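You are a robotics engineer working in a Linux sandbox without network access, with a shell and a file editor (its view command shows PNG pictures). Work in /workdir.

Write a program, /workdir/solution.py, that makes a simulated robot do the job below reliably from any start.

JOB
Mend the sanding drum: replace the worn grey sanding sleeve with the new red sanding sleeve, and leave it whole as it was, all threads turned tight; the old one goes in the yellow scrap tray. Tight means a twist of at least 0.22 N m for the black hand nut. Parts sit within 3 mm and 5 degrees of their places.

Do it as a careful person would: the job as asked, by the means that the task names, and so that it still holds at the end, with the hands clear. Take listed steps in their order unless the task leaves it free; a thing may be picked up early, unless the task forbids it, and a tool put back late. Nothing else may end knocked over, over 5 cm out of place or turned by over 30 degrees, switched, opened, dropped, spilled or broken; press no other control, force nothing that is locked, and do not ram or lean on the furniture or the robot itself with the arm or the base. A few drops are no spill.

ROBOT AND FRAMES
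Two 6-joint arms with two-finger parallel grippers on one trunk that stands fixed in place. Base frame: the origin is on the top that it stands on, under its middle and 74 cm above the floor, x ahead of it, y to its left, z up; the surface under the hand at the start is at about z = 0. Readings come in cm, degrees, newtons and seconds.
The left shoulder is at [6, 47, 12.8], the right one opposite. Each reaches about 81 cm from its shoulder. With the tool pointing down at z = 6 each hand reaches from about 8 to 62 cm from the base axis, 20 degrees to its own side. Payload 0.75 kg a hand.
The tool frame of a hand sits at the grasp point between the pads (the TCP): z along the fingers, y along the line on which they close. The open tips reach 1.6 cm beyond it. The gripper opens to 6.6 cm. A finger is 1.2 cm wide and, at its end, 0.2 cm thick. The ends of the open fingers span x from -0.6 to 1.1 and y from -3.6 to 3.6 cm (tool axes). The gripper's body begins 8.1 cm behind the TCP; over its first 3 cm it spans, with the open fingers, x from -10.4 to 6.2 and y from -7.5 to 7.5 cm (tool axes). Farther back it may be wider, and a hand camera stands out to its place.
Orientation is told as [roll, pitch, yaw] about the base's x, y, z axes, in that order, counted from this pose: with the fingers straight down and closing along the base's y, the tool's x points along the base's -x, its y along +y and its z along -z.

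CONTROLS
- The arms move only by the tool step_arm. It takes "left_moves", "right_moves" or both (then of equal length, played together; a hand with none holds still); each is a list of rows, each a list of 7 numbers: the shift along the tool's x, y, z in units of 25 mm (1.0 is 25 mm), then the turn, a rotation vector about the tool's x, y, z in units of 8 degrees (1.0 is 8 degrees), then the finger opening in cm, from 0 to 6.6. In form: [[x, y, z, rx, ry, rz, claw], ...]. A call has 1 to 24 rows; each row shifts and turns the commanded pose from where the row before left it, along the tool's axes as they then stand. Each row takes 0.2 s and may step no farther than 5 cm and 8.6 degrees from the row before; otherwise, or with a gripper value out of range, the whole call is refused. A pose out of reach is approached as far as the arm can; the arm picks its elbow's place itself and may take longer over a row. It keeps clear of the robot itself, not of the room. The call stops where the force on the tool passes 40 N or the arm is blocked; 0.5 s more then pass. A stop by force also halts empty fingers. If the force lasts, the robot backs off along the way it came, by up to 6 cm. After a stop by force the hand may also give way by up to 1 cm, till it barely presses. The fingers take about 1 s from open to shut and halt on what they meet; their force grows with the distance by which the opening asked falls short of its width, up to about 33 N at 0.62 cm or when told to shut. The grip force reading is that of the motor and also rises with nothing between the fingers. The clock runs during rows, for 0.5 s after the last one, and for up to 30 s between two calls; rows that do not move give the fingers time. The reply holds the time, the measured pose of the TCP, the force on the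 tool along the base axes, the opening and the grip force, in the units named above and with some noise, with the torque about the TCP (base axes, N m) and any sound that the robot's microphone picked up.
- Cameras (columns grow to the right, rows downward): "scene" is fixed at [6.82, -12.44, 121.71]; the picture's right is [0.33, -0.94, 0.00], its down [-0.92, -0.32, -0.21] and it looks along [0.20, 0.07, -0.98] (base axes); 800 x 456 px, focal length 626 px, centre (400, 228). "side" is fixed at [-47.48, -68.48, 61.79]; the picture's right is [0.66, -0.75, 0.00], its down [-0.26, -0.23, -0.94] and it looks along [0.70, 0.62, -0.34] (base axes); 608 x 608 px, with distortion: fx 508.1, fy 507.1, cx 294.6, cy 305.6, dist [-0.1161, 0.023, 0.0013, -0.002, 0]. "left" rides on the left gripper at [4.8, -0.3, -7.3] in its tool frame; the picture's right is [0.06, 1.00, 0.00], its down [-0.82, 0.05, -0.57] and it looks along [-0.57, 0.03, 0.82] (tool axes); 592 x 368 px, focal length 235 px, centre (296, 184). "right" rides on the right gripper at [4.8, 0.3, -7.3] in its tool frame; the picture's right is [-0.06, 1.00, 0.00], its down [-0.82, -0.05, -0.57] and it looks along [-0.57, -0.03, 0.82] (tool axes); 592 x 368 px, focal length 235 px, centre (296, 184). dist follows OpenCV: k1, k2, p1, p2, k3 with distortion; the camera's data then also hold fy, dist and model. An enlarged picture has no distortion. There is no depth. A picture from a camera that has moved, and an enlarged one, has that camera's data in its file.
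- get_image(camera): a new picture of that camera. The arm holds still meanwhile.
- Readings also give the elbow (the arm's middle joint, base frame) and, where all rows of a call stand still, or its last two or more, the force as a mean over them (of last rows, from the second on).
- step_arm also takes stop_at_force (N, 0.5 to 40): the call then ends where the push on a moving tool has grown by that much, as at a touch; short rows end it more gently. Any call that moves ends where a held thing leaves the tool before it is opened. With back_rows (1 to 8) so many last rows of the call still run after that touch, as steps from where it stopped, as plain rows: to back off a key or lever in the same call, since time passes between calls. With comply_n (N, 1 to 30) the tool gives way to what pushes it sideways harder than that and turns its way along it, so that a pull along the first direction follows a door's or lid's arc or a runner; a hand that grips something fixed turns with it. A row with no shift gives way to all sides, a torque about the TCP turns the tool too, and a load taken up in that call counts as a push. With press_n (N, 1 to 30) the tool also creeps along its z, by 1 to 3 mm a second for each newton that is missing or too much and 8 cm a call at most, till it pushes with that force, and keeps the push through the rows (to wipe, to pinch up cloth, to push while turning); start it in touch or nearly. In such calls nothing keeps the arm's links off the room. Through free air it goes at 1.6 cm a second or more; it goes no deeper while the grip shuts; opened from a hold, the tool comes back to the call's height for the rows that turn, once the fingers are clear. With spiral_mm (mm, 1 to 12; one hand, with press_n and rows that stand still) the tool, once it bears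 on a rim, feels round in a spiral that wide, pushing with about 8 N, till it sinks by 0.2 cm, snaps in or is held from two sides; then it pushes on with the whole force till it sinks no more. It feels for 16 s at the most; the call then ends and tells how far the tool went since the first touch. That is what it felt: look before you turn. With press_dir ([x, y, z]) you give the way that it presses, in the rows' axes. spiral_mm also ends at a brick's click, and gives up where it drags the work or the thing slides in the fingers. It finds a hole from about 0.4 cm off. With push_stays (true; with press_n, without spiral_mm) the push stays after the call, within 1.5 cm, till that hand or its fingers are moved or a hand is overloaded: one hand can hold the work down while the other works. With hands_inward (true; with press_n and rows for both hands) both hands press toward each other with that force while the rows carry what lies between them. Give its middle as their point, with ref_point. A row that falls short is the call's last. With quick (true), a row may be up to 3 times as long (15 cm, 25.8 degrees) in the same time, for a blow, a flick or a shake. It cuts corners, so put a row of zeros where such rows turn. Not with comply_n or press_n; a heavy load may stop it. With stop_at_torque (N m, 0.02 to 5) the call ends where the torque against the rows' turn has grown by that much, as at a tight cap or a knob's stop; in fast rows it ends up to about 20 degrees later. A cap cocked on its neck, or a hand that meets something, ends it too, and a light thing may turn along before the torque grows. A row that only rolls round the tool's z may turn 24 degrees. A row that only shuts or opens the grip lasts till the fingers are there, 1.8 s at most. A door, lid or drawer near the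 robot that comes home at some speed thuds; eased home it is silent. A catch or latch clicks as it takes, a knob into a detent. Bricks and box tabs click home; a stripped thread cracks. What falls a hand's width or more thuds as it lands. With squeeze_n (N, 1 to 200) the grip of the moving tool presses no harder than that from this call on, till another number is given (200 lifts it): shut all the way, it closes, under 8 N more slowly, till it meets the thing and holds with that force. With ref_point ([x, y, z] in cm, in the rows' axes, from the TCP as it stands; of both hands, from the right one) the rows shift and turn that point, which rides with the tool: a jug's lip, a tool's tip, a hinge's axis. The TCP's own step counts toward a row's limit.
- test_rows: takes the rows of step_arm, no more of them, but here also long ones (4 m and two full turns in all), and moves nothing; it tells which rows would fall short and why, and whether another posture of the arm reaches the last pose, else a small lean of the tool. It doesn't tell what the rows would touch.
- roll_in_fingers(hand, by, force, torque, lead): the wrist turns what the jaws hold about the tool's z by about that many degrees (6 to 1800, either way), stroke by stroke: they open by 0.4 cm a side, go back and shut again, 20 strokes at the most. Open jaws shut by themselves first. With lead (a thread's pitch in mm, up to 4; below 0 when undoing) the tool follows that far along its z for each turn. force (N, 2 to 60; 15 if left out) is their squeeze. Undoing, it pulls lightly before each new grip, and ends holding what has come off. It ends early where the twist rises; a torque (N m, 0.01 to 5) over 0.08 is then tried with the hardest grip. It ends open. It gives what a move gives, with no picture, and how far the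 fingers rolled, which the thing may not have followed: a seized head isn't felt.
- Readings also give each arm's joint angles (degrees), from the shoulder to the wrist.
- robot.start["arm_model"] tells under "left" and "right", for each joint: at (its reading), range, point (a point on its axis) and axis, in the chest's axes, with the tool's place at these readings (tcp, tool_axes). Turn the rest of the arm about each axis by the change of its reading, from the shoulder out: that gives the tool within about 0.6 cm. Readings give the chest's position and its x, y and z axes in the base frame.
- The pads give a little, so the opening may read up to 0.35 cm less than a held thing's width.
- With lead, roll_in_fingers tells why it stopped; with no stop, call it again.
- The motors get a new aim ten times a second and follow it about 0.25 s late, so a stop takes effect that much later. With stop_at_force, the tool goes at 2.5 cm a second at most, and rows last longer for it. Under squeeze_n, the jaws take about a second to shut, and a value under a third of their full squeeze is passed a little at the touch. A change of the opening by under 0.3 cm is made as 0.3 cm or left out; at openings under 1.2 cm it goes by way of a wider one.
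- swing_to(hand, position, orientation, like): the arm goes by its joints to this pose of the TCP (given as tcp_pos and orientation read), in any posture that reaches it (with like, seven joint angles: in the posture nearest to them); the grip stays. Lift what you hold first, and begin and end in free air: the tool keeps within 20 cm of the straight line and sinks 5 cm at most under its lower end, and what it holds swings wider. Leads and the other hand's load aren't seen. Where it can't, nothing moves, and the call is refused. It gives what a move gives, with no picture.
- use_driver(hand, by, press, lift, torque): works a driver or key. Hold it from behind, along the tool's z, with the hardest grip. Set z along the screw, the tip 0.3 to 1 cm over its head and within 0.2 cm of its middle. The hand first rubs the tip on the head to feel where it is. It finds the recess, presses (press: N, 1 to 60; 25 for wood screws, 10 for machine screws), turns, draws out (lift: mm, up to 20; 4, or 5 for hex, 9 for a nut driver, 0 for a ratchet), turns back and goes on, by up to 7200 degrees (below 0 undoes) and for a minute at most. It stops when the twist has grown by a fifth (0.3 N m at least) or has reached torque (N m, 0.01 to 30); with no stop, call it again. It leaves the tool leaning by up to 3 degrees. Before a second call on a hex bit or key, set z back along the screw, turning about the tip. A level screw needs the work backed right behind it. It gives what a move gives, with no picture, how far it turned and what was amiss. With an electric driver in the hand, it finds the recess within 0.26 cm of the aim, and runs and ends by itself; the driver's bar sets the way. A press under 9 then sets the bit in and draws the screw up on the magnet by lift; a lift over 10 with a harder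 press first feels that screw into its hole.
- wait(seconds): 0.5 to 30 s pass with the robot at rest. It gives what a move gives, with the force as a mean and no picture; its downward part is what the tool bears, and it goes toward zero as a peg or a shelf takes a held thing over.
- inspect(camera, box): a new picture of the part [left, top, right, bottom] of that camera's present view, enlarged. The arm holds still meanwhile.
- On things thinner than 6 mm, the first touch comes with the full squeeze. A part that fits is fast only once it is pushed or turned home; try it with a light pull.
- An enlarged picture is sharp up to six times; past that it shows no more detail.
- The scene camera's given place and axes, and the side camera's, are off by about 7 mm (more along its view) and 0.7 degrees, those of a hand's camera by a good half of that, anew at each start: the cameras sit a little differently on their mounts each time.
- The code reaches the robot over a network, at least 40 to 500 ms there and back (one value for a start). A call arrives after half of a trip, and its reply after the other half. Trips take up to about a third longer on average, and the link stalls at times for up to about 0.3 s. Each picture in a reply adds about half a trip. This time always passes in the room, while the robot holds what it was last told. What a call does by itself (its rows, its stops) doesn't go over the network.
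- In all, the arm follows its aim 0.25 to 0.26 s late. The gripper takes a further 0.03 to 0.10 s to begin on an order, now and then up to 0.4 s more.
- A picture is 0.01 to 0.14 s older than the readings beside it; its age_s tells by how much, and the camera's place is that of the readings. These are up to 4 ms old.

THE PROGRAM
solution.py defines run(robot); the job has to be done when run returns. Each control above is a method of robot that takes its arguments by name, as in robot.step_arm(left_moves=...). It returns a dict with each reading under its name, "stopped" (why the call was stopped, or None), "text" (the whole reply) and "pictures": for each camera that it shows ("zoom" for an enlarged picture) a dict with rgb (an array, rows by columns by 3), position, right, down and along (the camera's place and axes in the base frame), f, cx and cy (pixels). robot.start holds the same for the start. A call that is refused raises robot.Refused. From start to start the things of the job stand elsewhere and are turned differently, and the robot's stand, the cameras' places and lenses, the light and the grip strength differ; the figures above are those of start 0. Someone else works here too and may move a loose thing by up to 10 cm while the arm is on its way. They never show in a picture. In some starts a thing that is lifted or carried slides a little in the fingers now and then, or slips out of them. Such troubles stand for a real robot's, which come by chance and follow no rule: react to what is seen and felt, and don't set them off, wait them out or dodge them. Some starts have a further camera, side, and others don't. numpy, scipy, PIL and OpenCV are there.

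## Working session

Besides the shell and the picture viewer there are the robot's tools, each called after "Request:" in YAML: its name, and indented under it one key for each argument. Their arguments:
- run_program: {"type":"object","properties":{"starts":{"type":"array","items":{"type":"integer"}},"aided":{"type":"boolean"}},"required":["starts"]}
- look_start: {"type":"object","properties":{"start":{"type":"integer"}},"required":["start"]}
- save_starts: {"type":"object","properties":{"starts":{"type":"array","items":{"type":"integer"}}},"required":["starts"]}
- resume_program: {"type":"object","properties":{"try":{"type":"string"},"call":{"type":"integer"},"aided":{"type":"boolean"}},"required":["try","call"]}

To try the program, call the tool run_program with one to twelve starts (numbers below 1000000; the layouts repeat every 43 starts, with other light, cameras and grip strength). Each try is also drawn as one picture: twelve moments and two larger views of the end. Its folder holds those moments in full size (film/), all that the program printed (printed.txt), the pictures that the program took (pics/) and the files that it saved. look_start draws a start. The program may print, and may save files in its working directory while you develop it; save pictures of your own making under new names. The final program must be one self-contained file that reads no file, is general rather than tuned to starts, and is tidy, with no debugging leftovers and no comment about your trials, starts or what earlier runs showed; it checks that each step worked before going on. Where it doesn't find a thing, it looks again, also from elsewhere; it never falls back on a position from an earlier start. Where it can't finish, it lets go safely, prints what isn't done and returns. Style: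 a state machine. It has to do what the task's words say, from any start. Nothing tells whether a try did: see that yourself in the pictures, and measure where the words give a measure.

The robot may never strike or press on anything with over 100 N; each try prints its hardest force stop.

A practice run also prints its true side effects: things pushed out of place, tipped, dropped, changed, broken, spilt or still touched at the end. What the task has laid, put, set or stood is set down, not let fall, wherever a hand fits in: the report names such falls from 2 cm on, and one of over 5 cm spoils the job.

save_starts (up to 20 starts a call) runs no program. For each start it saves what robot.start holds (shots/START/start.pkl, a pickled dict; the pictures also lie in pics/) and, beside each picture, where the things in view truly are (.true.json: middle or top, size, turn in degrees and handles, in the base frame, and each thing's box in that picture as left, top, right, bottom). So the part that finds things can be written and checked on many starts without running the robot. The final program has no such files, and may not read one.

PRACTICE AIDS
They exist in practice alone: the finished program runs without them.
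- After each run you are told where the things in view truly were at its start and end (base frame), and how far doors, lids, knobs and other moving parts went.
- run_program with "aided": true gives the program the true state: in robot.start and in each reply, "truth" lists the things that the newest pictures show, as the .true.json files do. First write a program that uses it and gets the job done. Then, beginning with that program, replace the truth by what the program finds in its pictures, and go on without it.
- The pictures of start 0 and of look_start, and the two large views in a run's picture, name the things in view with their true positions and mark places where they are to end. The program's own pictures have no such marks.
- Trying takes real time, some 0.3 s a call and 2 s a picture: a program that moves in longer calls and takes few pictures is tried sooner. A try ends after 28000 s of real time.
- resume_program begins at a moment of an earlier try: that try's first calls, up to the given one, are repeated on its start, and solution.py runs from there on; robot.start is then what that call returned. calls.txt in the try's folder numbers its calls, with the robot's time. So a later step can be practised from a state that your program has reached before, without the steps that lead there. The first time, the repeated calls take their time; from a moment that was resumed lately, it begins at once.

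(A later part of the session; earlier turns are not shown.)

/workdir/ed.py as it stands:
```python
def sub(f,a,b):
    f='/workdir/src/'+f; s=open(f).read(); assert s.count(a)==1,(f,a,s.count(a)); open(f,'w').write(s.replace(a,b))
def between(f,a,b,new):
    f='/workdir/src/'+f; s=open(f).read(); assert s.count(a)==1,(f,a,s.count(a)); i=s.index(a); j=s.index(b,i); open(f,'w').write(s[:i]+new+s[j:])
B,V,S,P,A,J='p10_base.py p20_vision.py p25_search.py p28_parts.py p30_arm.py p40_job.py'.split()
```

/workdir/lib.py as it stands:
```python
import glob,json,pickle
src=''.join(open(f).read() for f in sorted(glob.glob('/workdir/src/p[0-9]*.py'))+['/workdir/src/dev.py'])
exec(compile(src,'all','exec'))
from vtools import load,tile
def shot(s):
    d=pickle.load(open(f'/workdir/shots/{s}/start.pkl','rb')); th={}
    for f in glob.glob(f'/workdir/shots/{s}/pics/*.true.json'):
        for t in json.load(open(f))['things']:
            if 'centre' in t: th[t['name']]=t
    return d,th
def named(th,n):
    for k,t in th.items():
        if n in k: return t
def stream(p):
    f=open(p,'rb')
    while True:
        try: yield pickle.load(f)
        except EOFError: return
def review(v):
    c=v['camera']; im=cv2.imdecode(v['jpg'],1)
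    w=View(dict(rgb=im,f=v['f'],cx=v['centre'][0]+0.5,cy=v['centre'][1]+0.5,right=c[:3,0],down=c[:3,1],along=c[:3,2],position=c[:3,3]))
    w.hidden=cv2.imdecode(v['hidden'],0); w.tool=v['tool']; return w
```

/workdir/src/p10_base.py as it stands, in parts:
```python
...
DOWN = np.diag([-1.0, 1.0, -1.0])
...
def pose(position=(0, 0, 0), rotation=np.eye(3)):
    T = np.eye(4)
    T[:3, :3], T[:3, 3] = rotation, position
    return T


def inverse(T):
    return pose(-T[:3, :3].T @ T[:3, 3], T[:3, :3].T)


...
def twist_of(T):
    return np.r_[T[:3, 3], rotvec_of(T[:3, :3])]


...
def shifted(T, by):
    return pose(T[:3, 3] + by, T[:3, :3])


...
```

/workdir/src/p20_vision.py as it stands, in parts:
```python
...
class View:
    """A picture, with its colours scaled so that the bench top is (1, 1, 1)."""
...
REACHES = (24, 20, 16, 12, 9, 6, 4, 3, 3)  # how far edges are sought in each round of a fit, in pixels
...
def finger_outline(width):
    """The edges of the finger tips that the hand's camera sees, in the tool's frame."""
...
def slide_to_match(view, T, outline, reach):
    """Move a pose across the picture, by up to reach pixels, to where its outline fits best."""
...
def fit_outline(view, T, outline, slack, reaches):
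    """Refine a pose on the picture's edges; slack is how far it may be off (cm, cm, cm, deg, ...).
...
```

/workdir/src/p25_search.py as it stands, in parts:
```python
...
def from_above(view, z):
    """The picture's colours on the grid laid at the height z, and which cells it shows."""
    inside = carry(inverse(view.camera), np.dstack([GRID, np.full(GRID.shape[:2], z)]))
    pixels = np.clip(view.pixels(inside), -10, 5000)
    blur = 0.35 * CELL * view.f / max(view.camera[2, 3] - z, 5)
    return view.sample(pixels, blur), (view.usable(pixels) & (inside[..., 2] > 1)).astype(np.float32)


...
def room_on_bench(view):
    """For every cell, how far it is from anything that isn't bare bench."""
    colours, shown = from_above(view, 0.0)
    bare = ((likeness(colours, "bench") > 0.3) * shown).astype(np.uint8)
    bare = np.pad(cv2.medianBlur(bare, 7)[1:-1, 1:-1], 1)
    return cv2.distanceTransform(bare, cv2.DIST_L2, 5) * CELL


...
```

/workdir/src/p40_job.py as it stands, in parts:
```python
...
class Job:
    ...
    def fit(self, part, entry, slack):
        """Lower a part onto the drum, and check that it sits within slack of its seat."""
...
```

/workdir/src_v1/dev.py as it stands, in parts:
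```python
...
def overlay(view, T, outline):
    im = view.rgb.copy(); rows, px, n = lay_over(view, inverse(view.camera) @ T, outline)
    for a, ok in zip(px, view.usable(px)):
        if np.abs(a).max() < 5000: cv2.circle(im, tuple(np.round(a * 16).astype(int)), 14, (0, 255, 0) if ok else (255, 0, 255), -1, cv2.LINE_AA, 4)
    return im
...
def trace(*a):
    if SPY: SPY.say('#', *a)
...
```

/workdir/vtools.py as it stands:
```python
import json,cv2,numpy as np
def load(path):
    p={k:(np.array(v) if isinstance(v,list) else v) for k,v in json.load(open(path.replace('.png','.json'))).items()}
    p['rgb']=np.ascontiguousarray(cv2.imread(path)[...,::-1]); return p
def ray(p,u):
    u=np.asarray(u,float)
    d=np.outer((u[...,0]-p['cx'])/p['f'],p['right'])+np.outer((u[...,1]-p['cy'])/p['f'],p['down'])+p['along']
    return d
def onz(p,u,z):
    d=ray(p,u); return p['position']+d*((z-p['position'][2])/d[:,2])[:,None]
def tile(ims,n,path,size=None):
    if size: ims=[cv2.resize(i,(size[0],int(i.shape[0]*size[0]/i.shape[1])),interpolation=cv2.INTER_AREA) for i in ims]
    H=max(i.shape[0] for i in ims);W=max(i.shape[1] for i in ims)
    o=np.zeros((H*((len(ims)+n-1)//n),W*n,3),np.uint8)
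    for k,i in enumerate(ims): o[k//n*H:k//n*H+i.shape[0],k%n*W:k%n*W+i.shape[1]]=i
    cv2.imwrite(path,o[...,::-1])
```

View /workdir/viz/a.png

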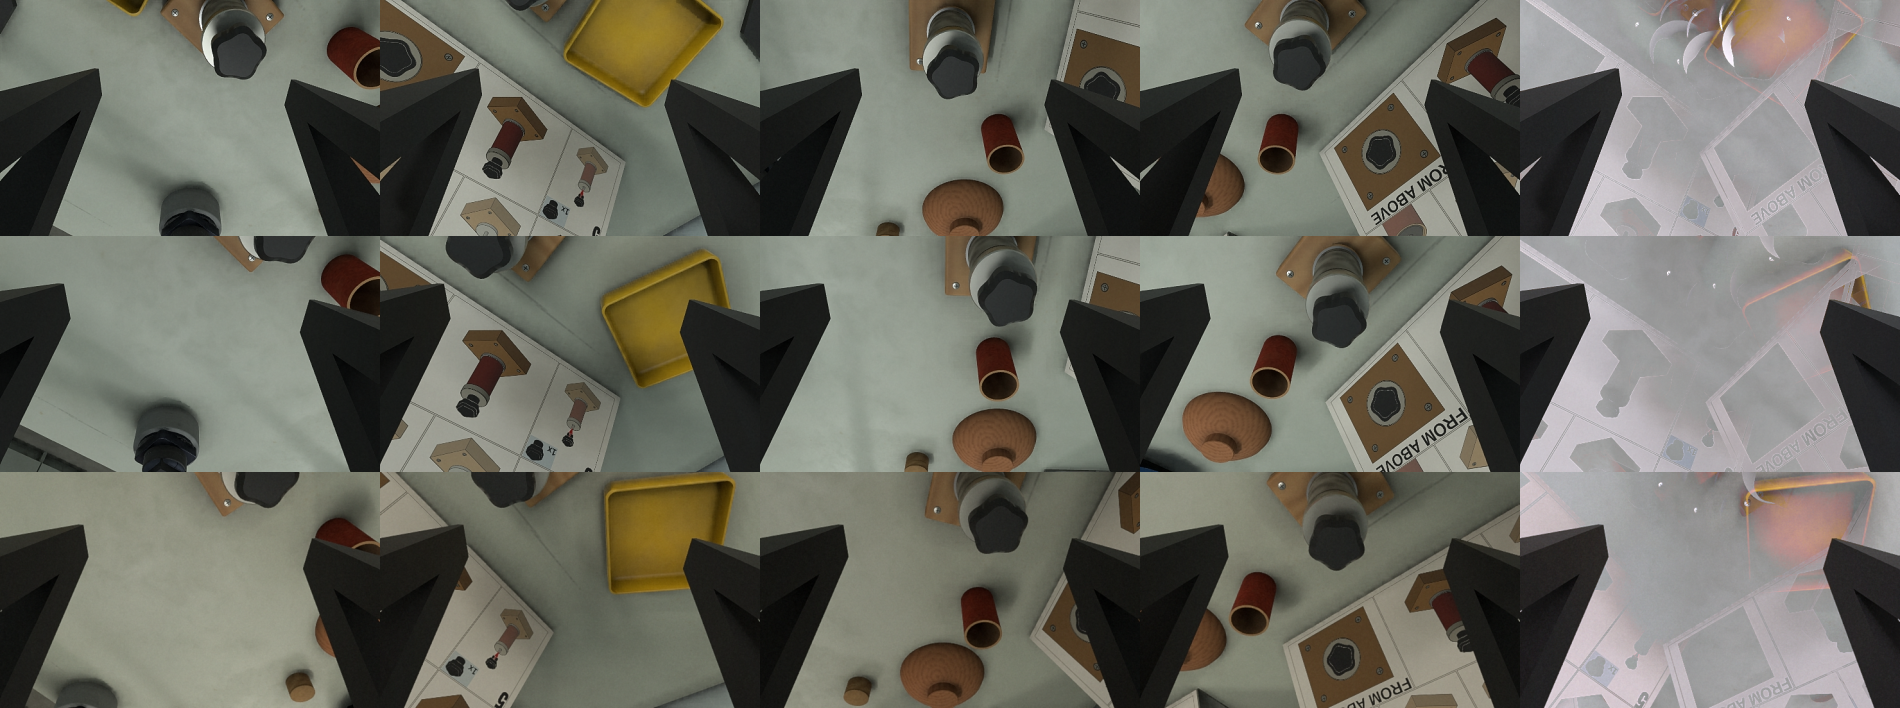

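```bash
cd /workdir && head -12 runs/026_start117/trace.txt | cut -c1-170; cat > t_fing.py <<'E'
from lib import *
import sys,re
def finger_view(d):
    fs=sorted(glob.glob(d+'/pics/*zoom.png'))[:4]
    vs=[View(load(f)) for f in fs]
    n=int(fs[-1].split('/')[-1][:3])
    for l in open(d+'/trace.txt'):
        m=re.match(r'(\d+) step_arm.*? t\S+ (\[.*?\]) (\[.*?\]) .* w(\S+) ',l)
        if m and int(m[1])<=n: last=m
    tool=pose(eval(last[2]),Rotation.from_euler('xyz',eval(last[3]),degrees=True).as_matrix()@DOWN)
    v=vs[-1]; v.image=np.max([v.image for v in vs],0); v.tool=tool; v.rgb=np.clip(v.image*150,0,255).astype(np.uint8)
    return v,float(last[4])
if __name__=='__main__':
  ims=[]
  for d in ['runs/026_start117','runs/026_start121','runs/026_start119']:
    view,w=finger_view(d)
    outline=lambda eye: finger_outline(w)
    T1 = pose(slide_to_match(view, view.tool, outline, 70)[:3, 3], view.tool[:3, :3])
    T, share = fit_outline(view, T1, outline, [1, 1, 1, 0.3, 0.3, 0.3], REACHES)
    print(d,view.f,share,(inverse(view.tool)@view.camera)[:3,3],twist_of(inverse(view.tool)@T1)[:3],twist_of(inverse(view.tool)@T)[:3])
    ims+=[overlay(view,X,outline) for X in (view.tool,T1,T)]
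  tile(ims,3,'viz/a.png',(560,0))
E
python3 t_fing.py
```

```text
# state find_drum
1 step_arm n15  t4.0 [25.16, 23.45, 29.27] [0.2, -0.6, -50.7] F[1.9, -0.7, 4.1] Mz0.01 w6.6 g0.0 
2 step_arm n7  t6.2 [25.06, 23.39, 29.22] [0.4, 0.3, -140.5] F[-0.2, 1.3, 0.3] Mz0.0 w6.6 g0.0 
3 inspect {'camera': 'left', 'box': [153, 79, 441, 259]}
4 step_arm n12  t10.1 [25.08, 23.35, 29.16] [-0.4, -0.2, 38.7] F[1.7, -1.1, 3.4] Mz-0.04 w6.6 g0.0 
5 inspect {'camera': 'left', 'box': [153, 79, 441, 259]}
6 step_arm n9  t13.5 [25.1, 23.36, 29.13] [0.4, -0.1, -90.6] F[-0.8, 1.4, 0.0] Mz0.04 w6.6 g0.1 
7 inspect {'camera': 'left', 'box': [153, 79, 441, 259]}
8 step_arm n5  t15.9 [25.07, 23.38, 29.13] [0.2, -0.2, -51.2] F[-0.9, 1.4, -0.6] Mz-0.02 w6.6 g0.0 
9 inspect {'camera': 'left', 'box': [153, 79, 441, 259]}
# fingers 0.5
# TROUBLE find_drum the hand's camera doesn't show the fingers clearly
runs/026_start117 479.9 1.0 [ 4.75 -0.38 -7.28] [-0.07 -0.14 -0.04] [-0.4   0.12  0.97]
runs/026_start121 479.2 0.41379310344827586 [ 4.85 -0.21 -7.3 ] [ 0.65 -0.61  0.38] [ 0.67 -0.62  0.17]
runs/026_start119 479.2 0.38333333333333336 [ 4.97 -0.58 -8.63] [ 0.1  -0.66  0.08] [ 0.38 -0.5  -0.75]
```

View /workdir/viz/a.png

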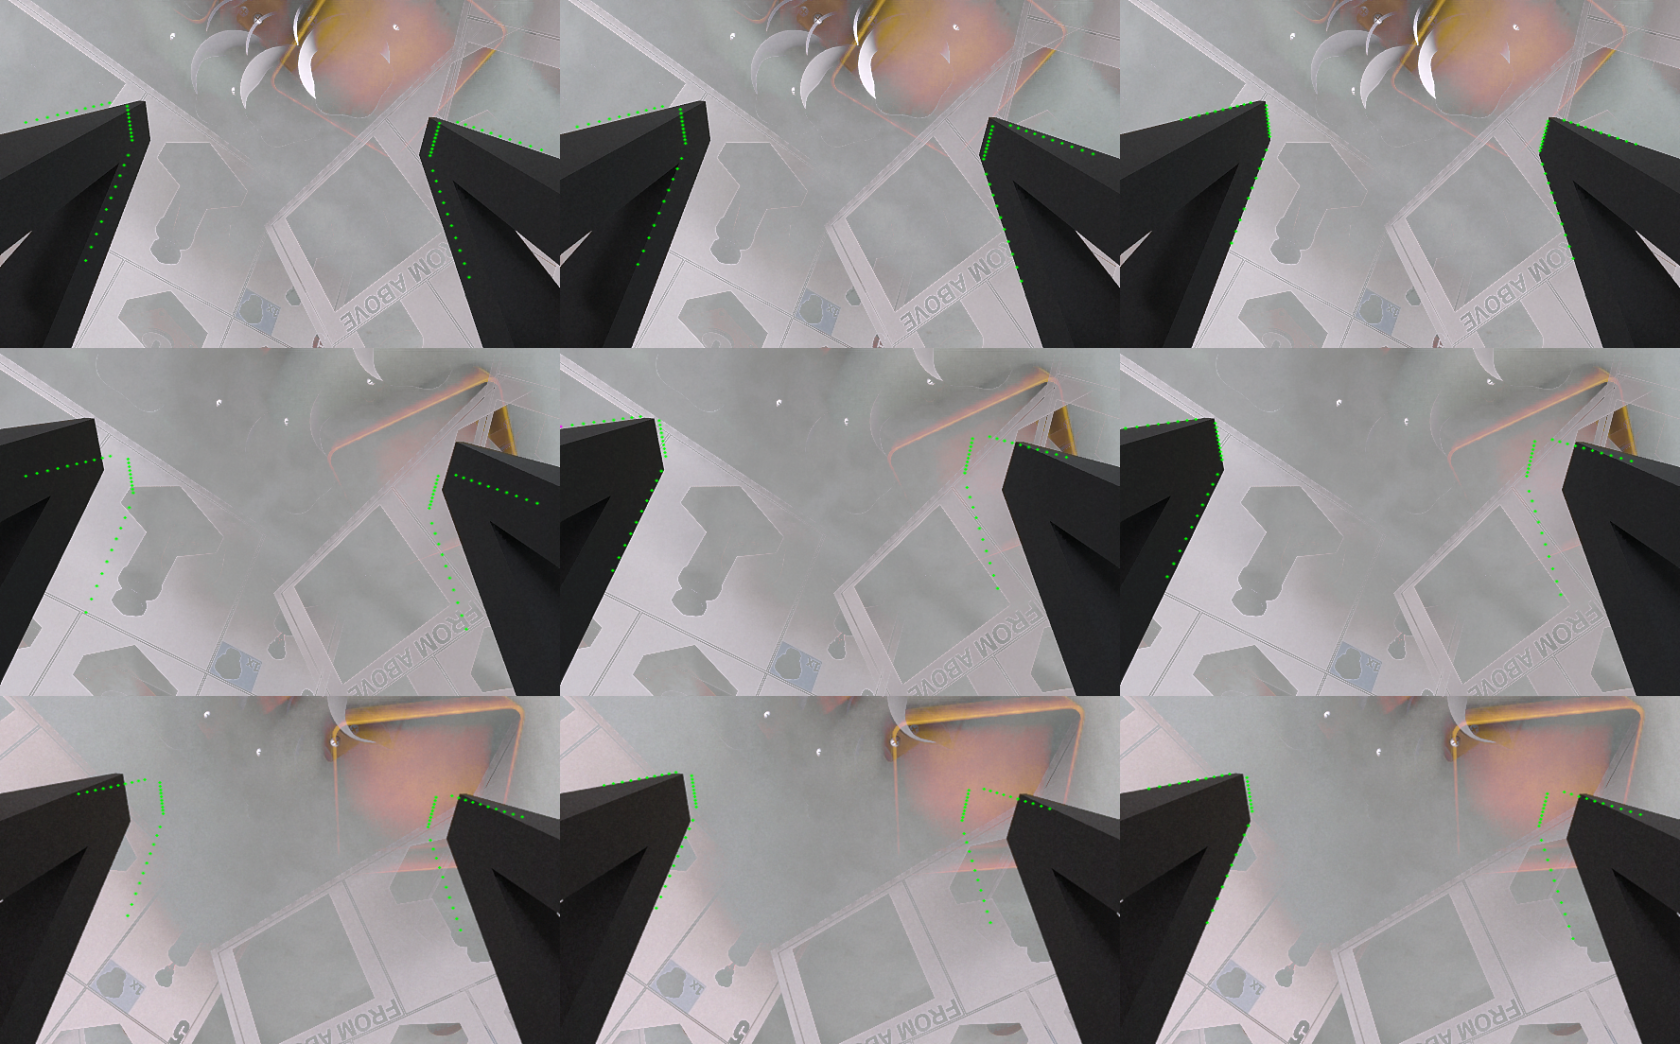

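```bash
cd /workdir && python3 - <<'E'
from ed import *
between(A,'''
        def outline(eye):
            return finger_outline(self.width)''','''        trace("fingers"''','''        T, share = fit_fingers(view, self.width)
''')
s=open('/workdir/src/'+V).read().rstrip('\n')+'''


def fit_fingers(view, width):
    """The tool's pose by its finger tips, and the share of their outline that lies on edges."""
    def outline(eye):
        return finger_outline(width)
    fits = []
    for depth in np.linspace(-2, 2, 9):
        T = slide_to_match(view, shifted(view.tool, depth * view.camera[:3, 2]), outline, 90)
        T = pose(T[:3, 3], view.tool[:3, :3])
        for reaches in REACHES, REACHES[3:]:
            T, share = fit_outline(view, T, outline, [1, 1, 1, 0.3, 0.3, 0.3], reaches)
        fits.append((T, share))
    return max(fits, key=lambda fit: fit[1])


'''
open('/workdir/src/'+V,'w').write(s)
E
cat > t_fing2.py <<'E'
from t_fing import *
out=[]
for d in sorted(glob.glob('runs/02[0-6]_start*')):
    if not os.path.exists(d+'/trace.txt'): continue
    try: view,w=finger_view(d)
    except Exception as e: continue
    view.tool=view.camera@inverse(pose([4.8,-0.3,-7.3],(inverse(view.tool)@view.camera)[:3,:3]))
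    T,s=fit_fingers(view,w); o=twist_of(inverse(view.tool)@T)
    out.append((round(s,2),d[5:],o[:3].round(2).tolist(),np.degrees(o[3:]).round(1).tolist()))
out.sort(); print(len(out)); [print(o) for o in out[:6]]; print(np.std([o[2] for o in out],0),np.abs([o[2] for o in out]).max(0))
E
python3 t_fing2.py; sed -n '/state park_flange/,/state scrap/p' runs/026_start122/trace.txt | cut -c1-150 | sed -n 1,48p
```

```text
39
(np.float64(0.2), '022_start103', [0.58, 0.58, 1.53], [0.0, -0.0, 0.0])
(np.float64(0.29), '020_start34', [0.12, -1.02, -0.76], [-0.0, 0.0, 0.0])
(np.float64(0.35), '020_start35', [0.03, -1.57, -0.83], [0.0, 0.0, 0.0])
(np.float64(0.4), '021_start38', [0.31, -1.7, -0.95], [0.0, 0.0, 0.0])
(np.float64(0.41), '022_start102', [-0.34, -1.1, 0.05], [0.0, 0.0, 0.0])
(np.float64(0.44), '022_start108', [0.62, -0.93, -0.5], [-0.0, 0.0, 0.0])
[0.51 0.65 0.89] [1.28 1.7  1.79]
# state park_flange
92 step_arm n9  t186.6 [16.15, 13.24, 19.87] [-1.2, -0.9, -77.4] F[1.5, 0.0, -5.0] Mz0.03 w6.59 g0.1 
93 step_arm n9  t188.9 [27.85, 16.79, 21.4] [-1.2, -2.4, -58.6] F[-5.1, 5.4, -4.4] Mz0.0 w6.59 g0.1 
94 inspect {'camera': 'left', 'box': [152, 64, 437, 241]}
# on drum 0.82 flange [30.25 14.94 12.83] 0.0 | true [30.8, 14.7, 12.7] 0 
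# plan flange 0.0 9.0 [53. 10. 93.  1. 74. -5.]
95 step_arm n6  t190.8 [30.54, 13.32, 20.88] [-1.2, -2.3, -58.6] F[-5.9, 7.3, -4.1] Mz0.01 w6.59 g0.0 
96 step_arm n2  t191.8 [30.76, 13.61, 21.04] [-1.2, -2.0, -58.0] F[0.1, -1.1, -0.5] Mz-0.03 w6.59 g0.1 
97 step_arm n4  t193.2 [30.7, 13.7, 17.69] [-1.2, -2.3, -57.8] F[3.2, -4.4, 2.3] Mz0.01 w6.59 g0.1 
98 step_arm n2  t194.2 [30.76, 13.76, 17.68] [-1.2, -2.2, -57.7] F[1.5, -1.8, -0.8] Mz0.03 w6.59 g0.0 
99 step_arm n2  t195.1 [30.79, 13.88, 17.71] [-0.9, -2.0, -57.4] F[4.6, -7.1, 1.5] Mz0.01 w6.59 g0.1 
100 step_arm n5  t196.7 [30.82, 13.81, 15.53] [-0.8, -3.2, -57.5] F[2.5, -4.0, 2.6] Mz0.04 w6.59 g0.0 
101 step_arm n2  t197.6 [30.74, 13.89, 15.28] [-0.8, -3.0, -57.5] F[2.6, -2.4, 2.6] Mz0.01 w6.59 g0.0 
102 step_arm n3  t198.8 [30.74, 13.88, 15.24] [-0.8, -3.0, -57.5] F[1.7, -1.2, 2.9] Mz-0.02 w6.59 g0.0 
# creep 15.18/3/1.0
103 step_arm n3  t199.9 [30.68, 13.91, 14.92] [-0.8, -3.0, -57.5] F[1.8, -1.4, 2.9] Mz-0.01 w6.59 g0.1 
# creep 14.86/3/0.9
104 step_arm n3  t201.1 [30.58, 13.97, 14.6] [-0.9, -2.4, -57.6] F[-2.7, 3.7, -0.4] Mz0.01 w6.59 g0.1 
# creep 14.55/-1/0.9
105 step_arm n3  t202.3 [30.61, 13.9, 14.55] [-0.9, -2.4, -57.6] F[-0.2, 1.8, 1.7] Mz-0.05 w6.59 g0.0 
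# creep 14.50/2/1.7
106 step_arm n3  t203.4 [30.66, 13.75, 14.29] [-1.0, -3.0, -57.5] F[0.0, -0.2, 2.6] Mz0.02 w6.59 g0.0 
# creep 14.23/3/1.0
107 step_arm n3  t204.6 [30.62, 13.8, 14.08] [-1.0, -2.9, -57.5] F[0.3, -1.7, 2.9] Mz0.01 w6.59 g0.1 
# creep 14.02/3/0.7
108 step_arm n3 {'squeeze_n': 200} t206.2 [30.7, 13.84, 14.03] [-0.8, -2.9, -57.6] F[-0.2, -0.3, 6.9] Mz0.01 w4.64 g29.9 
109 step_arm n3  t207.3 [30.6, 13.86, 14.26] [-1.0, -2.5, -57.6] F[-2.7, 4.6, -4.5] Mz0.05 w4.64 g29.7 
# creep 14.21/-4/0.3
110 step_arm n3  t208.5 [30.6, 13.88, 14.77] [-1.0, -2.2, -57.6] F[-2.5, 4.0, -4.2] Mz0.06 w4.64 g29.5 
# creep 14.72/-4/0.8
111 step_arm n3  t209.6 [30.62, 13.85, 15.08] [-1.0, -2.1, -57.6] F[-4.0, 4.8, -4.6] Mz0.01 w4.64 g30.1 
# creep 15.03/-4/0.9
112 step_arm n3  t210.8 [30.63, 13.8, 15.55] [-1.0, -1.9, -57.6] F[-2.7, 3.6, -3.6] Mz0.04 w4.64 g30.0 
# creep 15.51/-5/0.6
113 step_arm n3  t211.9 [30.71, 13.75, 15.89] [-1.0, -2.0, -57.6] F[0.1, 0.2, -3.2] Mz-0.02 w4.64 g29.7 
# creep 15.84/-4/0.4
114 step_arm n3  t213.1 [30.69, 13.77, 16.2] [-1.0, -2.0, -57.7] F[3.3, -2.6, -3.2] Mz0.01 w4.64 g30.1 
# creep 16.15/-3/0.8
115 step_arm n3  t214.3 [30.65, 13.84, 16.63] [-1.0, -2.0, -57.7] F[0.2, -0.7, -5.5] Mz0.01 w4.64 g30.2 
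# creep 16.58/-5/0.6
116 step_arm n3  t215.4 [30.69, 13.79, 17.26] [-1.0, -2.1, -57.7] F[1.0, -0.9, -5.8] Mz0.03 w4.64 g29.9 
# creep 17.21/-5/0.2
117 inspect {'camera': 'left', 'box': [90, 26, 482, 270]}
# held 0.68 [ 0.02  0.03 -0.03] [0.02 1.37] flange [30.24 14.9  16.05] 2.0 | true [30.8, 14.7, 15.9] 1 
# plan flange 0.0 1.3 [ 1. 26. 95.  1. 55. -5.]
118 step_arm n3  t216.8 [30.66, 13.8, 19.2] [-1.0, -2.3, -57.8] F[2.9, -2.4, -3.5] Mz-0.02 w4.64 g29.8 
119 step_arm n18  t220.9 [51.57, 45.81, 20.73] [-1.1, -4.6, -6.3] F[-10.9, 0.7, -5.4] Mz-0.04 w4.64 g30.3 
120 step_arm n2  t221.9 [51.7, 45.95, 19.54] [-1.3, -2.9, -5.6] F[-7.2, 0.0, -2.7] Mz-0.06 w4.64 g30.0 
```

```bash
cd /workdir && ls runs/022_start103/pics | grep zoom.png | head -6 | tr '\n' ' '; sed -n '/state park_flange/,/state scrap/p' runs/026_start122/trace.txt | cut -c1-150 | sed -n 48,64p; cat > t_room.py <<'E'
from lib import *
import sys
ims=[]
for d in sys.argv[1:]:
    v=View(load(d+'/pics/000_scene.png')); room=room_on_bench(v); col,sh=from_above(v,0.0)
    im=np.clip(col*150,0,255).astype(np.uint8); im[(room>0)&(np.abs(room-np.round(room/2)*2)<0.12)]=(0,160,255)
    ims+=[cv2.resize(v.rgb,None,fx=1.0,fy=1.0),cv2.resize(np.ascontiguousarray(im[::-1,::-1]),None,fx=1.47,fy=1.47)]
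tile(ims,2,'viz/a.png')
E
python3 t_room.py runs/026_start122
```

```text
004_zoom.png 006_zoom.png 009_zoom.png 011_zoom.png 012_zoom.png 015_zoom.png 120 step_arm n2  t221.9 [51.7, 45.95, 19.54] [-1.3, -2.9, -5.6] F[-7.2, 0.0, -2.7] Mz-0.06 w4.64 g30.0 
121 step_arm n8  t224.1 [51.86, 46.12, 8.03] [-0.9, -4.6, -5.0] F[1.0, 0.3, 3.1] Mz-0.02 w4.64 g30.0 
122 inspect {'camera': 'left', 'box': [92, 27, 482, 270]}
# held 0.94 [ 0.03  0.02 -0.04] [-0.08 -0.48] flange [50.83 46.49  6.69] 1.0 | true [51.6, 46.2, 6.8] 2 
123 step_arm n6  t226.0 [52.1, 46.11, 5.66] [-0.9, -6.0, -6.8] F[-7.5, 4.3, 24.0] Mz-0.96 w4.64 g29.8 
124 step_arm n2  t227.0 [52.16, 46.09, 5.69] [-0.9, -6.5, -7.2] F[2.7, 0.0, 1.9] Mz-0.12 w4.64 g30.1 ['stops so far: 1, the hardest at 51 N', 'stopped
# TROUBLE park_flange the arm stopped: stopped in row 2 (left hand): the force on the tool passed its limit at 51 N (the readings are from after the s
125 step_arm n5  t228.6 [52.14, 46.09, 5.68] [-0.9, -6.5, -7.2] F[1.4, 0.1, 1.3] Mz-0.11 w4.64 g29.4 ['stops so far: 1, the hardest at 51 N']
126 step_arm n15  t232.1 [52.1, 46.13, 16.88] [-0.9, -1.3, -7.1] F[-1.4, -0.7, -6.0] Mz-0.02 w4.64 g30.4 ['stops so far: 1, the hardest at 51 N']
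# state park_flange
# plan flange 0.2 1.4 [ 1. 26. 94.  0. 56. 25.]
127 step_arm n3  t233.3 [52.16, 46.12, 17.9] [-0.9, -1.3, -7.1] F[-0.8, 0.1, -6.1] Mz0.03 w4.64 g29.7 ['stops so far: 1, the hardest at 51 N']
128 step_arm n7  t235.3 [51.77, 46.1, 18.1] [-1.5, -0.6, 24.6] F[12.6, -0.1, 1.4] Mz-0.01 w4.64 g29.3 ['stops so far: 1, the hardest at 51 N']
129 step_arm n8  t237.4 [51.77, 46.24, 7.92] [-2.3, -3.5, 25.2] F[1.4, 1.0, 3.3] Mz0.01 w4.64 g29.5 ['stops so far: 1, the hardest at 51 N']
130 inspect {'camera': 'left', 'box': [93, 28, 481, 269]}
# held 0.91 [ 0.01  0.   -0.02] [-0.02 -0.17] flange [50.82 46.51  6.58] 1.0 | true [51.6, 46.2, 6.7] 2 
131 step_arm n6  t239.4 [51.85, 46.23, 3.95] [-2.1, -3.6, 25.3] F[1.2, 0.1, 2.8] Mz-0.07 w4.64 g30.2 ['stops so far: 1, the hardest at 51 N']
```

View /workdir/viz/a.png

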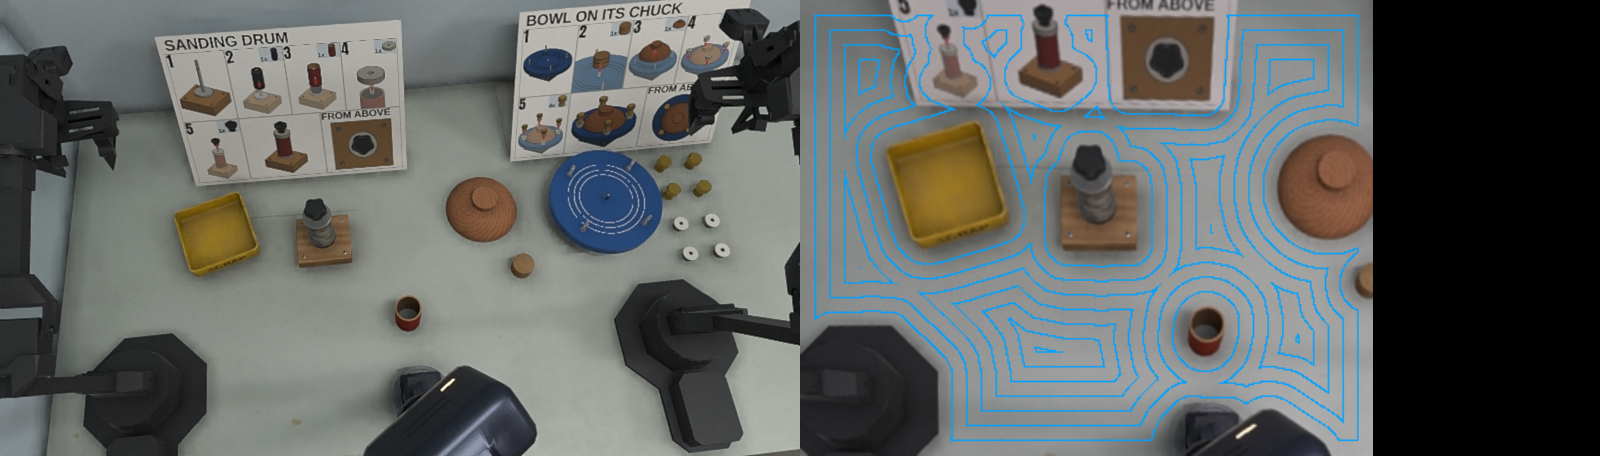

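```bash
cd /workdir && echo == 120; sed -n '/state fit_nut/,$p' runs/026_start120/trace.txt | cut -c1-150 | sed -n 1,44p; for s in 115 123; do echo == $s; grep -E '^# (cal|errors)' runs/026_start$s/trace.txt | tail -2; sed -n '/state fit_flange/,/state fit_nut/p' runs/026_start$s/trace.txt | grep -E '^#' | cut -c1-150 | sed 's/# creep //' | awk '/^[0-9]/{printf "%s ",$0;next}{print}' | grep -v plan | cut -c1-330; done
```

```text
== 120
# state fit_nut
# plan nut 0.0 2.1 [ 73.  11. 116.  -1.  51.  -2.]
313 step_arm n8  t571.7 [17.4, 12.28, 20.22] [2.0, -0.2, -74.6] F[2.6, -5.4, -0.3] Mz0.05 w6.57 g0.1 
314 step_arm n2  t572.9 [16.95, 12.56, 21.08] [1.9, -1.0, -75.1] F[1.5, -1.3, -4.5] Mz-0.03 w6.57 g0.2 
315 step_arm n10  t575.7 [16.83, 12.26, 7.47] [1.4, -2.9, -76.0] F[-0.1, -2.2, 3.4] Mz0.02 w6.57 g0.2 
316 step_arm n2  t576.9 [16.83, 12.42, 6.38] [1.3, -1.7, -75.8] F[-0.8, 1.7, 1.3] Mz-0.01 w6.57 g0.1 
317 inspect {'camera': 'left', 'box': [116, 17, 479, 243]}
# sight 0.02 nut [15.07 14.06  1.98] 90.0 | true [22.8, 18.1, 1.7] 0 
# TROUBLE fit_nut the nut isn't as it was
318 step_arm n5  t586.4 [16.85, 12.51, 6.27] [1.3, -1.5, -75.7] F[-1.1, 3.0, 1.9] Mz0.05 w6.57 g0.0 
319 step_arm n3 {'squeeze_n': 200} t587.8 [16.85, 12.51, 6.26] [1.3, -1.5, -75.7] F[-1.0, 2.6, 2.4] Mz0.01 w6.57 g0.2 
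320 step_arm n17  t592.0 [16.98, 12.63, 19.28] [1.6, 0.3, -75.2] F[0.3, 0.3, -5.8] Mz0.0 w6.57 g0.1 
# state fit_nut
321 step_arm n3  t593.4 [16.97, 12.66, 20.29] [1.6, 0.3, -75.2] F[-0.7, 1.1, -6.0] Mz-0.02 w6.57 g0.0 
322 step_arm n7  t595.6 [14.94, 19.24, 28.06] [1.6, 0.0, -74.9] F[0.6, -0.4, -4.3] Mz0.01 w6.57 g0.0 
323 get_image {'camera': 'left'}
324 inspect {'camera': 'left', 'box': [280, 64, 408, 144]}
# sight 0.82 nut [22.26 17.91  1.66] 0.0 | true [22.8, 18.1, 1.7] 0 
325 step_arm n9  t599.5 [26.19, 27.05, 28.57] [1.5, -0.9, -47.4] F[5.2, -5.6, 4.9] Mz0.05 w6.57 g0.0 
326 inspect {'camera': 'left', 'box': [169, 57, 294, 135]}
# sight 0.76 nut [22.17 18.02  1.56] 0.0 | true [22.8, 18.1, 1.7] 0 
# plan nut 0.0 0.7 [ 61.   8. 121.  -1.  50.  -2.]
327 step_arm n10  t603.1 [23.01, 17.57, 21.82] [1.4, -1.7, -62.8] F[-0.3, 1.0, 2.9] Mz0.01 w6.57 g0.1 
328 step_arm n10  t606.0 [22.92, 17.22, 6.71] [1.2, -2.0, -63.6] F[-0.4, -2.4, 3.5] Mz0.05 w6.57 g0.2 
329 step_arm n2  t607.1 [22.92, 17.3, 6.38] [1.2, -1.5, -63.6] F[0.4, -1.3, 3.2] Mz0.04 w6.57 g0.1 
330 inspect {'camera': 'left', 'box': [116, 15, 481, 241]}
# sight 0.77 nut [22.07 17.89  1.68] 0.0 | true [22.8, 18.1, 1.7] 0 
331 step_arm n3  t609.2 [22.89, 17.38, 6.27] [1.2, -1.3, -63.6] F[-1.0, 3.3, 1.3] Mz0.03 w6.57 g0.1 
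332 step_arm n5  t611.0 [22.91, 17.25, 4.35] [1.2, -1.5, -63.2] F[-1.6, 0.0, 14.0] Mz0.18 w6.54 g0.0 
333 step_arm n2  t612.4 [22.84, 17.19, 4.25] [1.2, -1.7, -63.1] F[-2.5, 1.9, 20.2] Mz0.28 w6.54 g0.1 
# TROUBLE fit_nut the hand rests on something
334 step_arm n5  t614.2 [22.83, 17.18, 4.23] [1.2, -1.7, -63.1] F[-2.7, 1.3, 19.0] Mz0.27 w6.51 g0.0 
335 step_arm n3 {'squeeze_n': 200} t615.6 [22.82, 17.18, 4.22] [1.2, -1.8, -63.1] F[-3.6, 2.4, 18.7] Mz0.28 w6.51 g0.1 
336 step_arm n19  t620.2 [22.85, 17.48, 18.71] [1.5, 0.7, -63.4] F[-0.8, 0.2, -5.6] Mz0.0 w6.57 g0.0 
# state fit_nut
337 step_arm n3  t621.6 [22.87, 17.45, 19.62] [1.5, 0.8, -63.4] F[0.5, -0.1, -5.6] Mz-0.03 w6.57 g0.1 
338 step_arm n8  t624.1 [19.53, 23.77, 27.46] [1.5, 0.5, -63.3] F[0.2, -0.2, -5.1] Mz0.03 w6.57 g0.0 
339 get_image {'camera': 'left'}
340 inspect {'camera': 'left', 'box': [229, 83, 360, 164]}
# sight 0.82 nut [22.24 17.95  1.62] 0.0 | true [22.8, 18.1, 1.7] 0 
341 step_arm n7  t627.6 [13.24, 20.5, 28.06] [1.6, -0.7, -78.4] F[-1.7, 6.1, -5.0] Mz0.0 w6.57 g0.1 
342 inspect {'camera': 'left', 'box': [291, 72, 417, 151]}
# sight 0.89 nut [22.28 17.89  1.66] 0.0 | true [22.8, 18.1, 1.7] 0 
# plan nut 1.4 0.9 [ 70.  -1. 137. -34.  28.  64.]
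== 115
# errors [0.73 0.37 0.44 0.42 0.72 0.59 0.73 0.45]
# cal 0.85 8 [-0.33  0.15 -0.31  4.37  0.04  1.72] [35.33 13.59  0.  ]
# state fit_flange
# sight 0.93 flange [13.71  0.61  0.57] 0.0 | true [14.4, 1.4, 0.6] 0 
2.76/3/1.0 2.63/4/0.7 2.19/2/0.9 1.99/3/0.1 # held 0.97 [-0.16 -0.01  0.05] [ 0.06 -0.05] flange [13.58  1.19  2.44] 3.0 | true [14.3, 1.9, 2.4] 3 
# held 0.96 [ 0.01 -0.   -0.01] [ 0.01 -0.04] flange [35.15 13.53 18.6 ] 0.0 | true [35.6, 14.6, 18.6] 0 
# held 0.96 [-0.02  0.    0.01] [-0.    0.11] flange [35.24 13.59 16.56] 0.0 | true [35.7, 14.7, 16.5] 0 
17.94/-0/0.3 17.96/3/0.7 17.65/4/2.3 17.50/1/1.5 17.25/4/0.8 17.01/4/0.1 16.80/4/0.6 16.59/7/0.2 16.54/14/0.2 # held 0.96 [-0.04  0.    0.02] [0.03 1.23] flange [35.38 13.53 15.2 ] 1.0 | true [35.9, 14.6, 15.1] 1 
# fit flange 2.501507080205837
# TROUBLE fit_flange the flange doesn't go on
# state fit_flange
# held 0.97 [ 0.01  0.   -0.02] [0.03 0.  ] flange [35.43 13.4  16.66] 2.0 | true [35.9, 14.5, 16.6] 2 
# held 0.96 [-0. -0.  0.] [0.   0.01] flange [35.29 13.57 16.48] 0.0 | true [35.8, 14.6, 16.4] 0 
18.06/-4/0.7 18.15/-2/1.3 18.24/2/1.0 18.21/1/2.4 18.08/2/2.1 17.94/3/1.7 17.70/3/0.6 17.55/3/1.1 17.42/4/0.6 17.13/2/0.6 16.78/4/0.6 16.60/5/0.6 16.56/13/0.3 # held 0.96 [-0.01  0.    0.  ] [-0.    0.35] flange [35.34 13.52 15.24] 0.0 | true [35.8, 14.6, 15.2] 0 
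# fit flange 2.5377910990865775
# TROUBLE fit_flange the flange doesn't go on
# state fit_flange
# held 0.96 [ 0.01  0.   -0.01] [0.02 0.04] flange [35.35 13.48 16.83] 3.0 | true [35.8, 14.5, 16.8] 2 
# held 0.94 [-0.  0.  0.] [-0.01 -0.02] flange [35.27 13.66 16.69] 0.0 | true [35.7, 14.7, 16.7] 0 
18.44/-4/0.3 18.49/0/1.4 18.48/3/1.5 18.33/1/1.8 18.06/2/1.5 17.85/3/1.4 17.58/4/0.1 17.33/4/0.2 17.08/4/0.5 16.86/4/0.3 16.51/3/0.5 16.21/4/0.4 15.91/3/1.0 15.78/1/0.2 15.36/3/0.8 15.01/4/0.3 14.59/4/0.3 14.11/7/0.1 14.11/15/0.4 # held 0.91 [-0.02  0.    0.  ] [0.01 0.57] flange [35.37 13.6  12.78] 0.0 | true [35.8, 14.6, 12.7]
# fit flange 0.07934253988786288
# on drum 0.83 flange [35.33 13.61 12.87] 0.0 | true [35.8, 14.6, 12.7] 0 
# state fit_nut
== 123
# errors [0.85 0.46 0.49 0.77 0.53 0.56 0.96 0.61]
# cal 0.84 8 [-0.23  0.15 -0.08  2.61  0.01 -4.07] [30.44 14.03  0.  ]
# state fit_flange
# sight 0.71 flange [32.51 28.95  0.83] 0.0 | true [32.9, 29.6, 0.6] 0 
3.05/5/0.4 2.78/4/0.6 2.46/4/0.4 2.24/4/0.3 2.05/3/0.4 # held 0.82 [ 0.12 -0.06 -0.1 ] [0.08 0.47] flange [32.16 29.15  3.56] 3.0 | true [32.4, 29.7, 3.4] 2 
# held 0.91 [ 0.   -0.01 -0.  ] [-0.    0.02] flange [30.26 14.1  17.85] 1.0 | true [30.7, 14.7, 17.8] 1 
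# held 0.91 [ 0. -0. -0.] [-0.01 -0.08] flange [30.39 13.9  16.29] 0.0 | true [30.8, 14.5, 16.2] 0 
17.74/0/0.7 17.54/2/1.6 17.39/2/1.4 17.05/1/1.1 17.06/-1/0.7 16.90/2/0.7 16.88/2/1.1 16.85/3/0.4 16.80/-0/0.5 16.78/3/0.6 16.58/4/0.2 16.55/9/0.5 16.54/11/0.6 # held 0.93 [-0.01 -0.    0.01] [-0.08  0.14] flange [30.45 14.   15.23] 0.0 | true [30.8, 14.6, 15.1] 1 
# fit flange 2.5293458609734696
# TROUBLE fit_flange the flange doesn't go on
# state fit_flange
# held 0.91 [ 0.01  0.   -0.02] [-0.01 -0.12] flange [30.6  13.7  17.13] 2.0 | true [31.0, 14.3, 17.1] 1 
# held 0.90 [-0. -0.  0.] [0. 0.] flange [30.49 13.96 16.73] 0.0 | true [30.9, 14.6, 16.7] 1 
17.83/2/0.2 17.82/1/1.3 17.82/2/0.6 17.65/-0/0.1 17.64/2/0.6 17.49/2/0.3 17.46/2/1.2 17.34/1/1.1 17.07/4/0.2 16.81/4/0.4 16.65/5/0.9 16.63/6/0.8 16.60/10/0.8 # held 0.96 [-0.01  0.    0.01] [-0.01  0.08] flange [30.44 13.97 15.26] 0.0 | true [30.8, 14.6, 15.2] 0 
# fit flange 2.562549151202692
# TROUBLE fit_flange the flange doesn't go on
# state fit_flange
# held 0.90 [ 0.01  0.   -0.01] [0.04 0.01] flange [30.63 13.87 16.79] 2.0 | true [31.0, 14.5, 16.7] 2 
# held 0.90 [-0.  0.  0.] [-0.02 -0.03] flange [30.48 14.19 16.65] 0.0 | true [30.9, 14.8, 16.6] 0 
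18.21/0/0.7 18.10/2/1.6 17.93/2/1.7 17.89/3/1.1 17.81/1/0.6 17.78/3/0.3 17.56/4/0.2 17.34/-0/0.7 17.14/2/0.8 16.96/3/0.6 16.69/4/0.4 16.57/9/0.3 16.23/11/0.3 # held 0.90 [-0.01 -0.    0.01] [-0.01  0.14] flange [30.44 14.06 14.88] 0.0 | true [30.9, 14.7, 14.8] 1 
# fit flange 2.179236097804944
# on drum 0.82 flange [30.45 14.06 12.86] 0.0 | true [30.8, 14.7, 12.7] 0 
# state fit_nut
```

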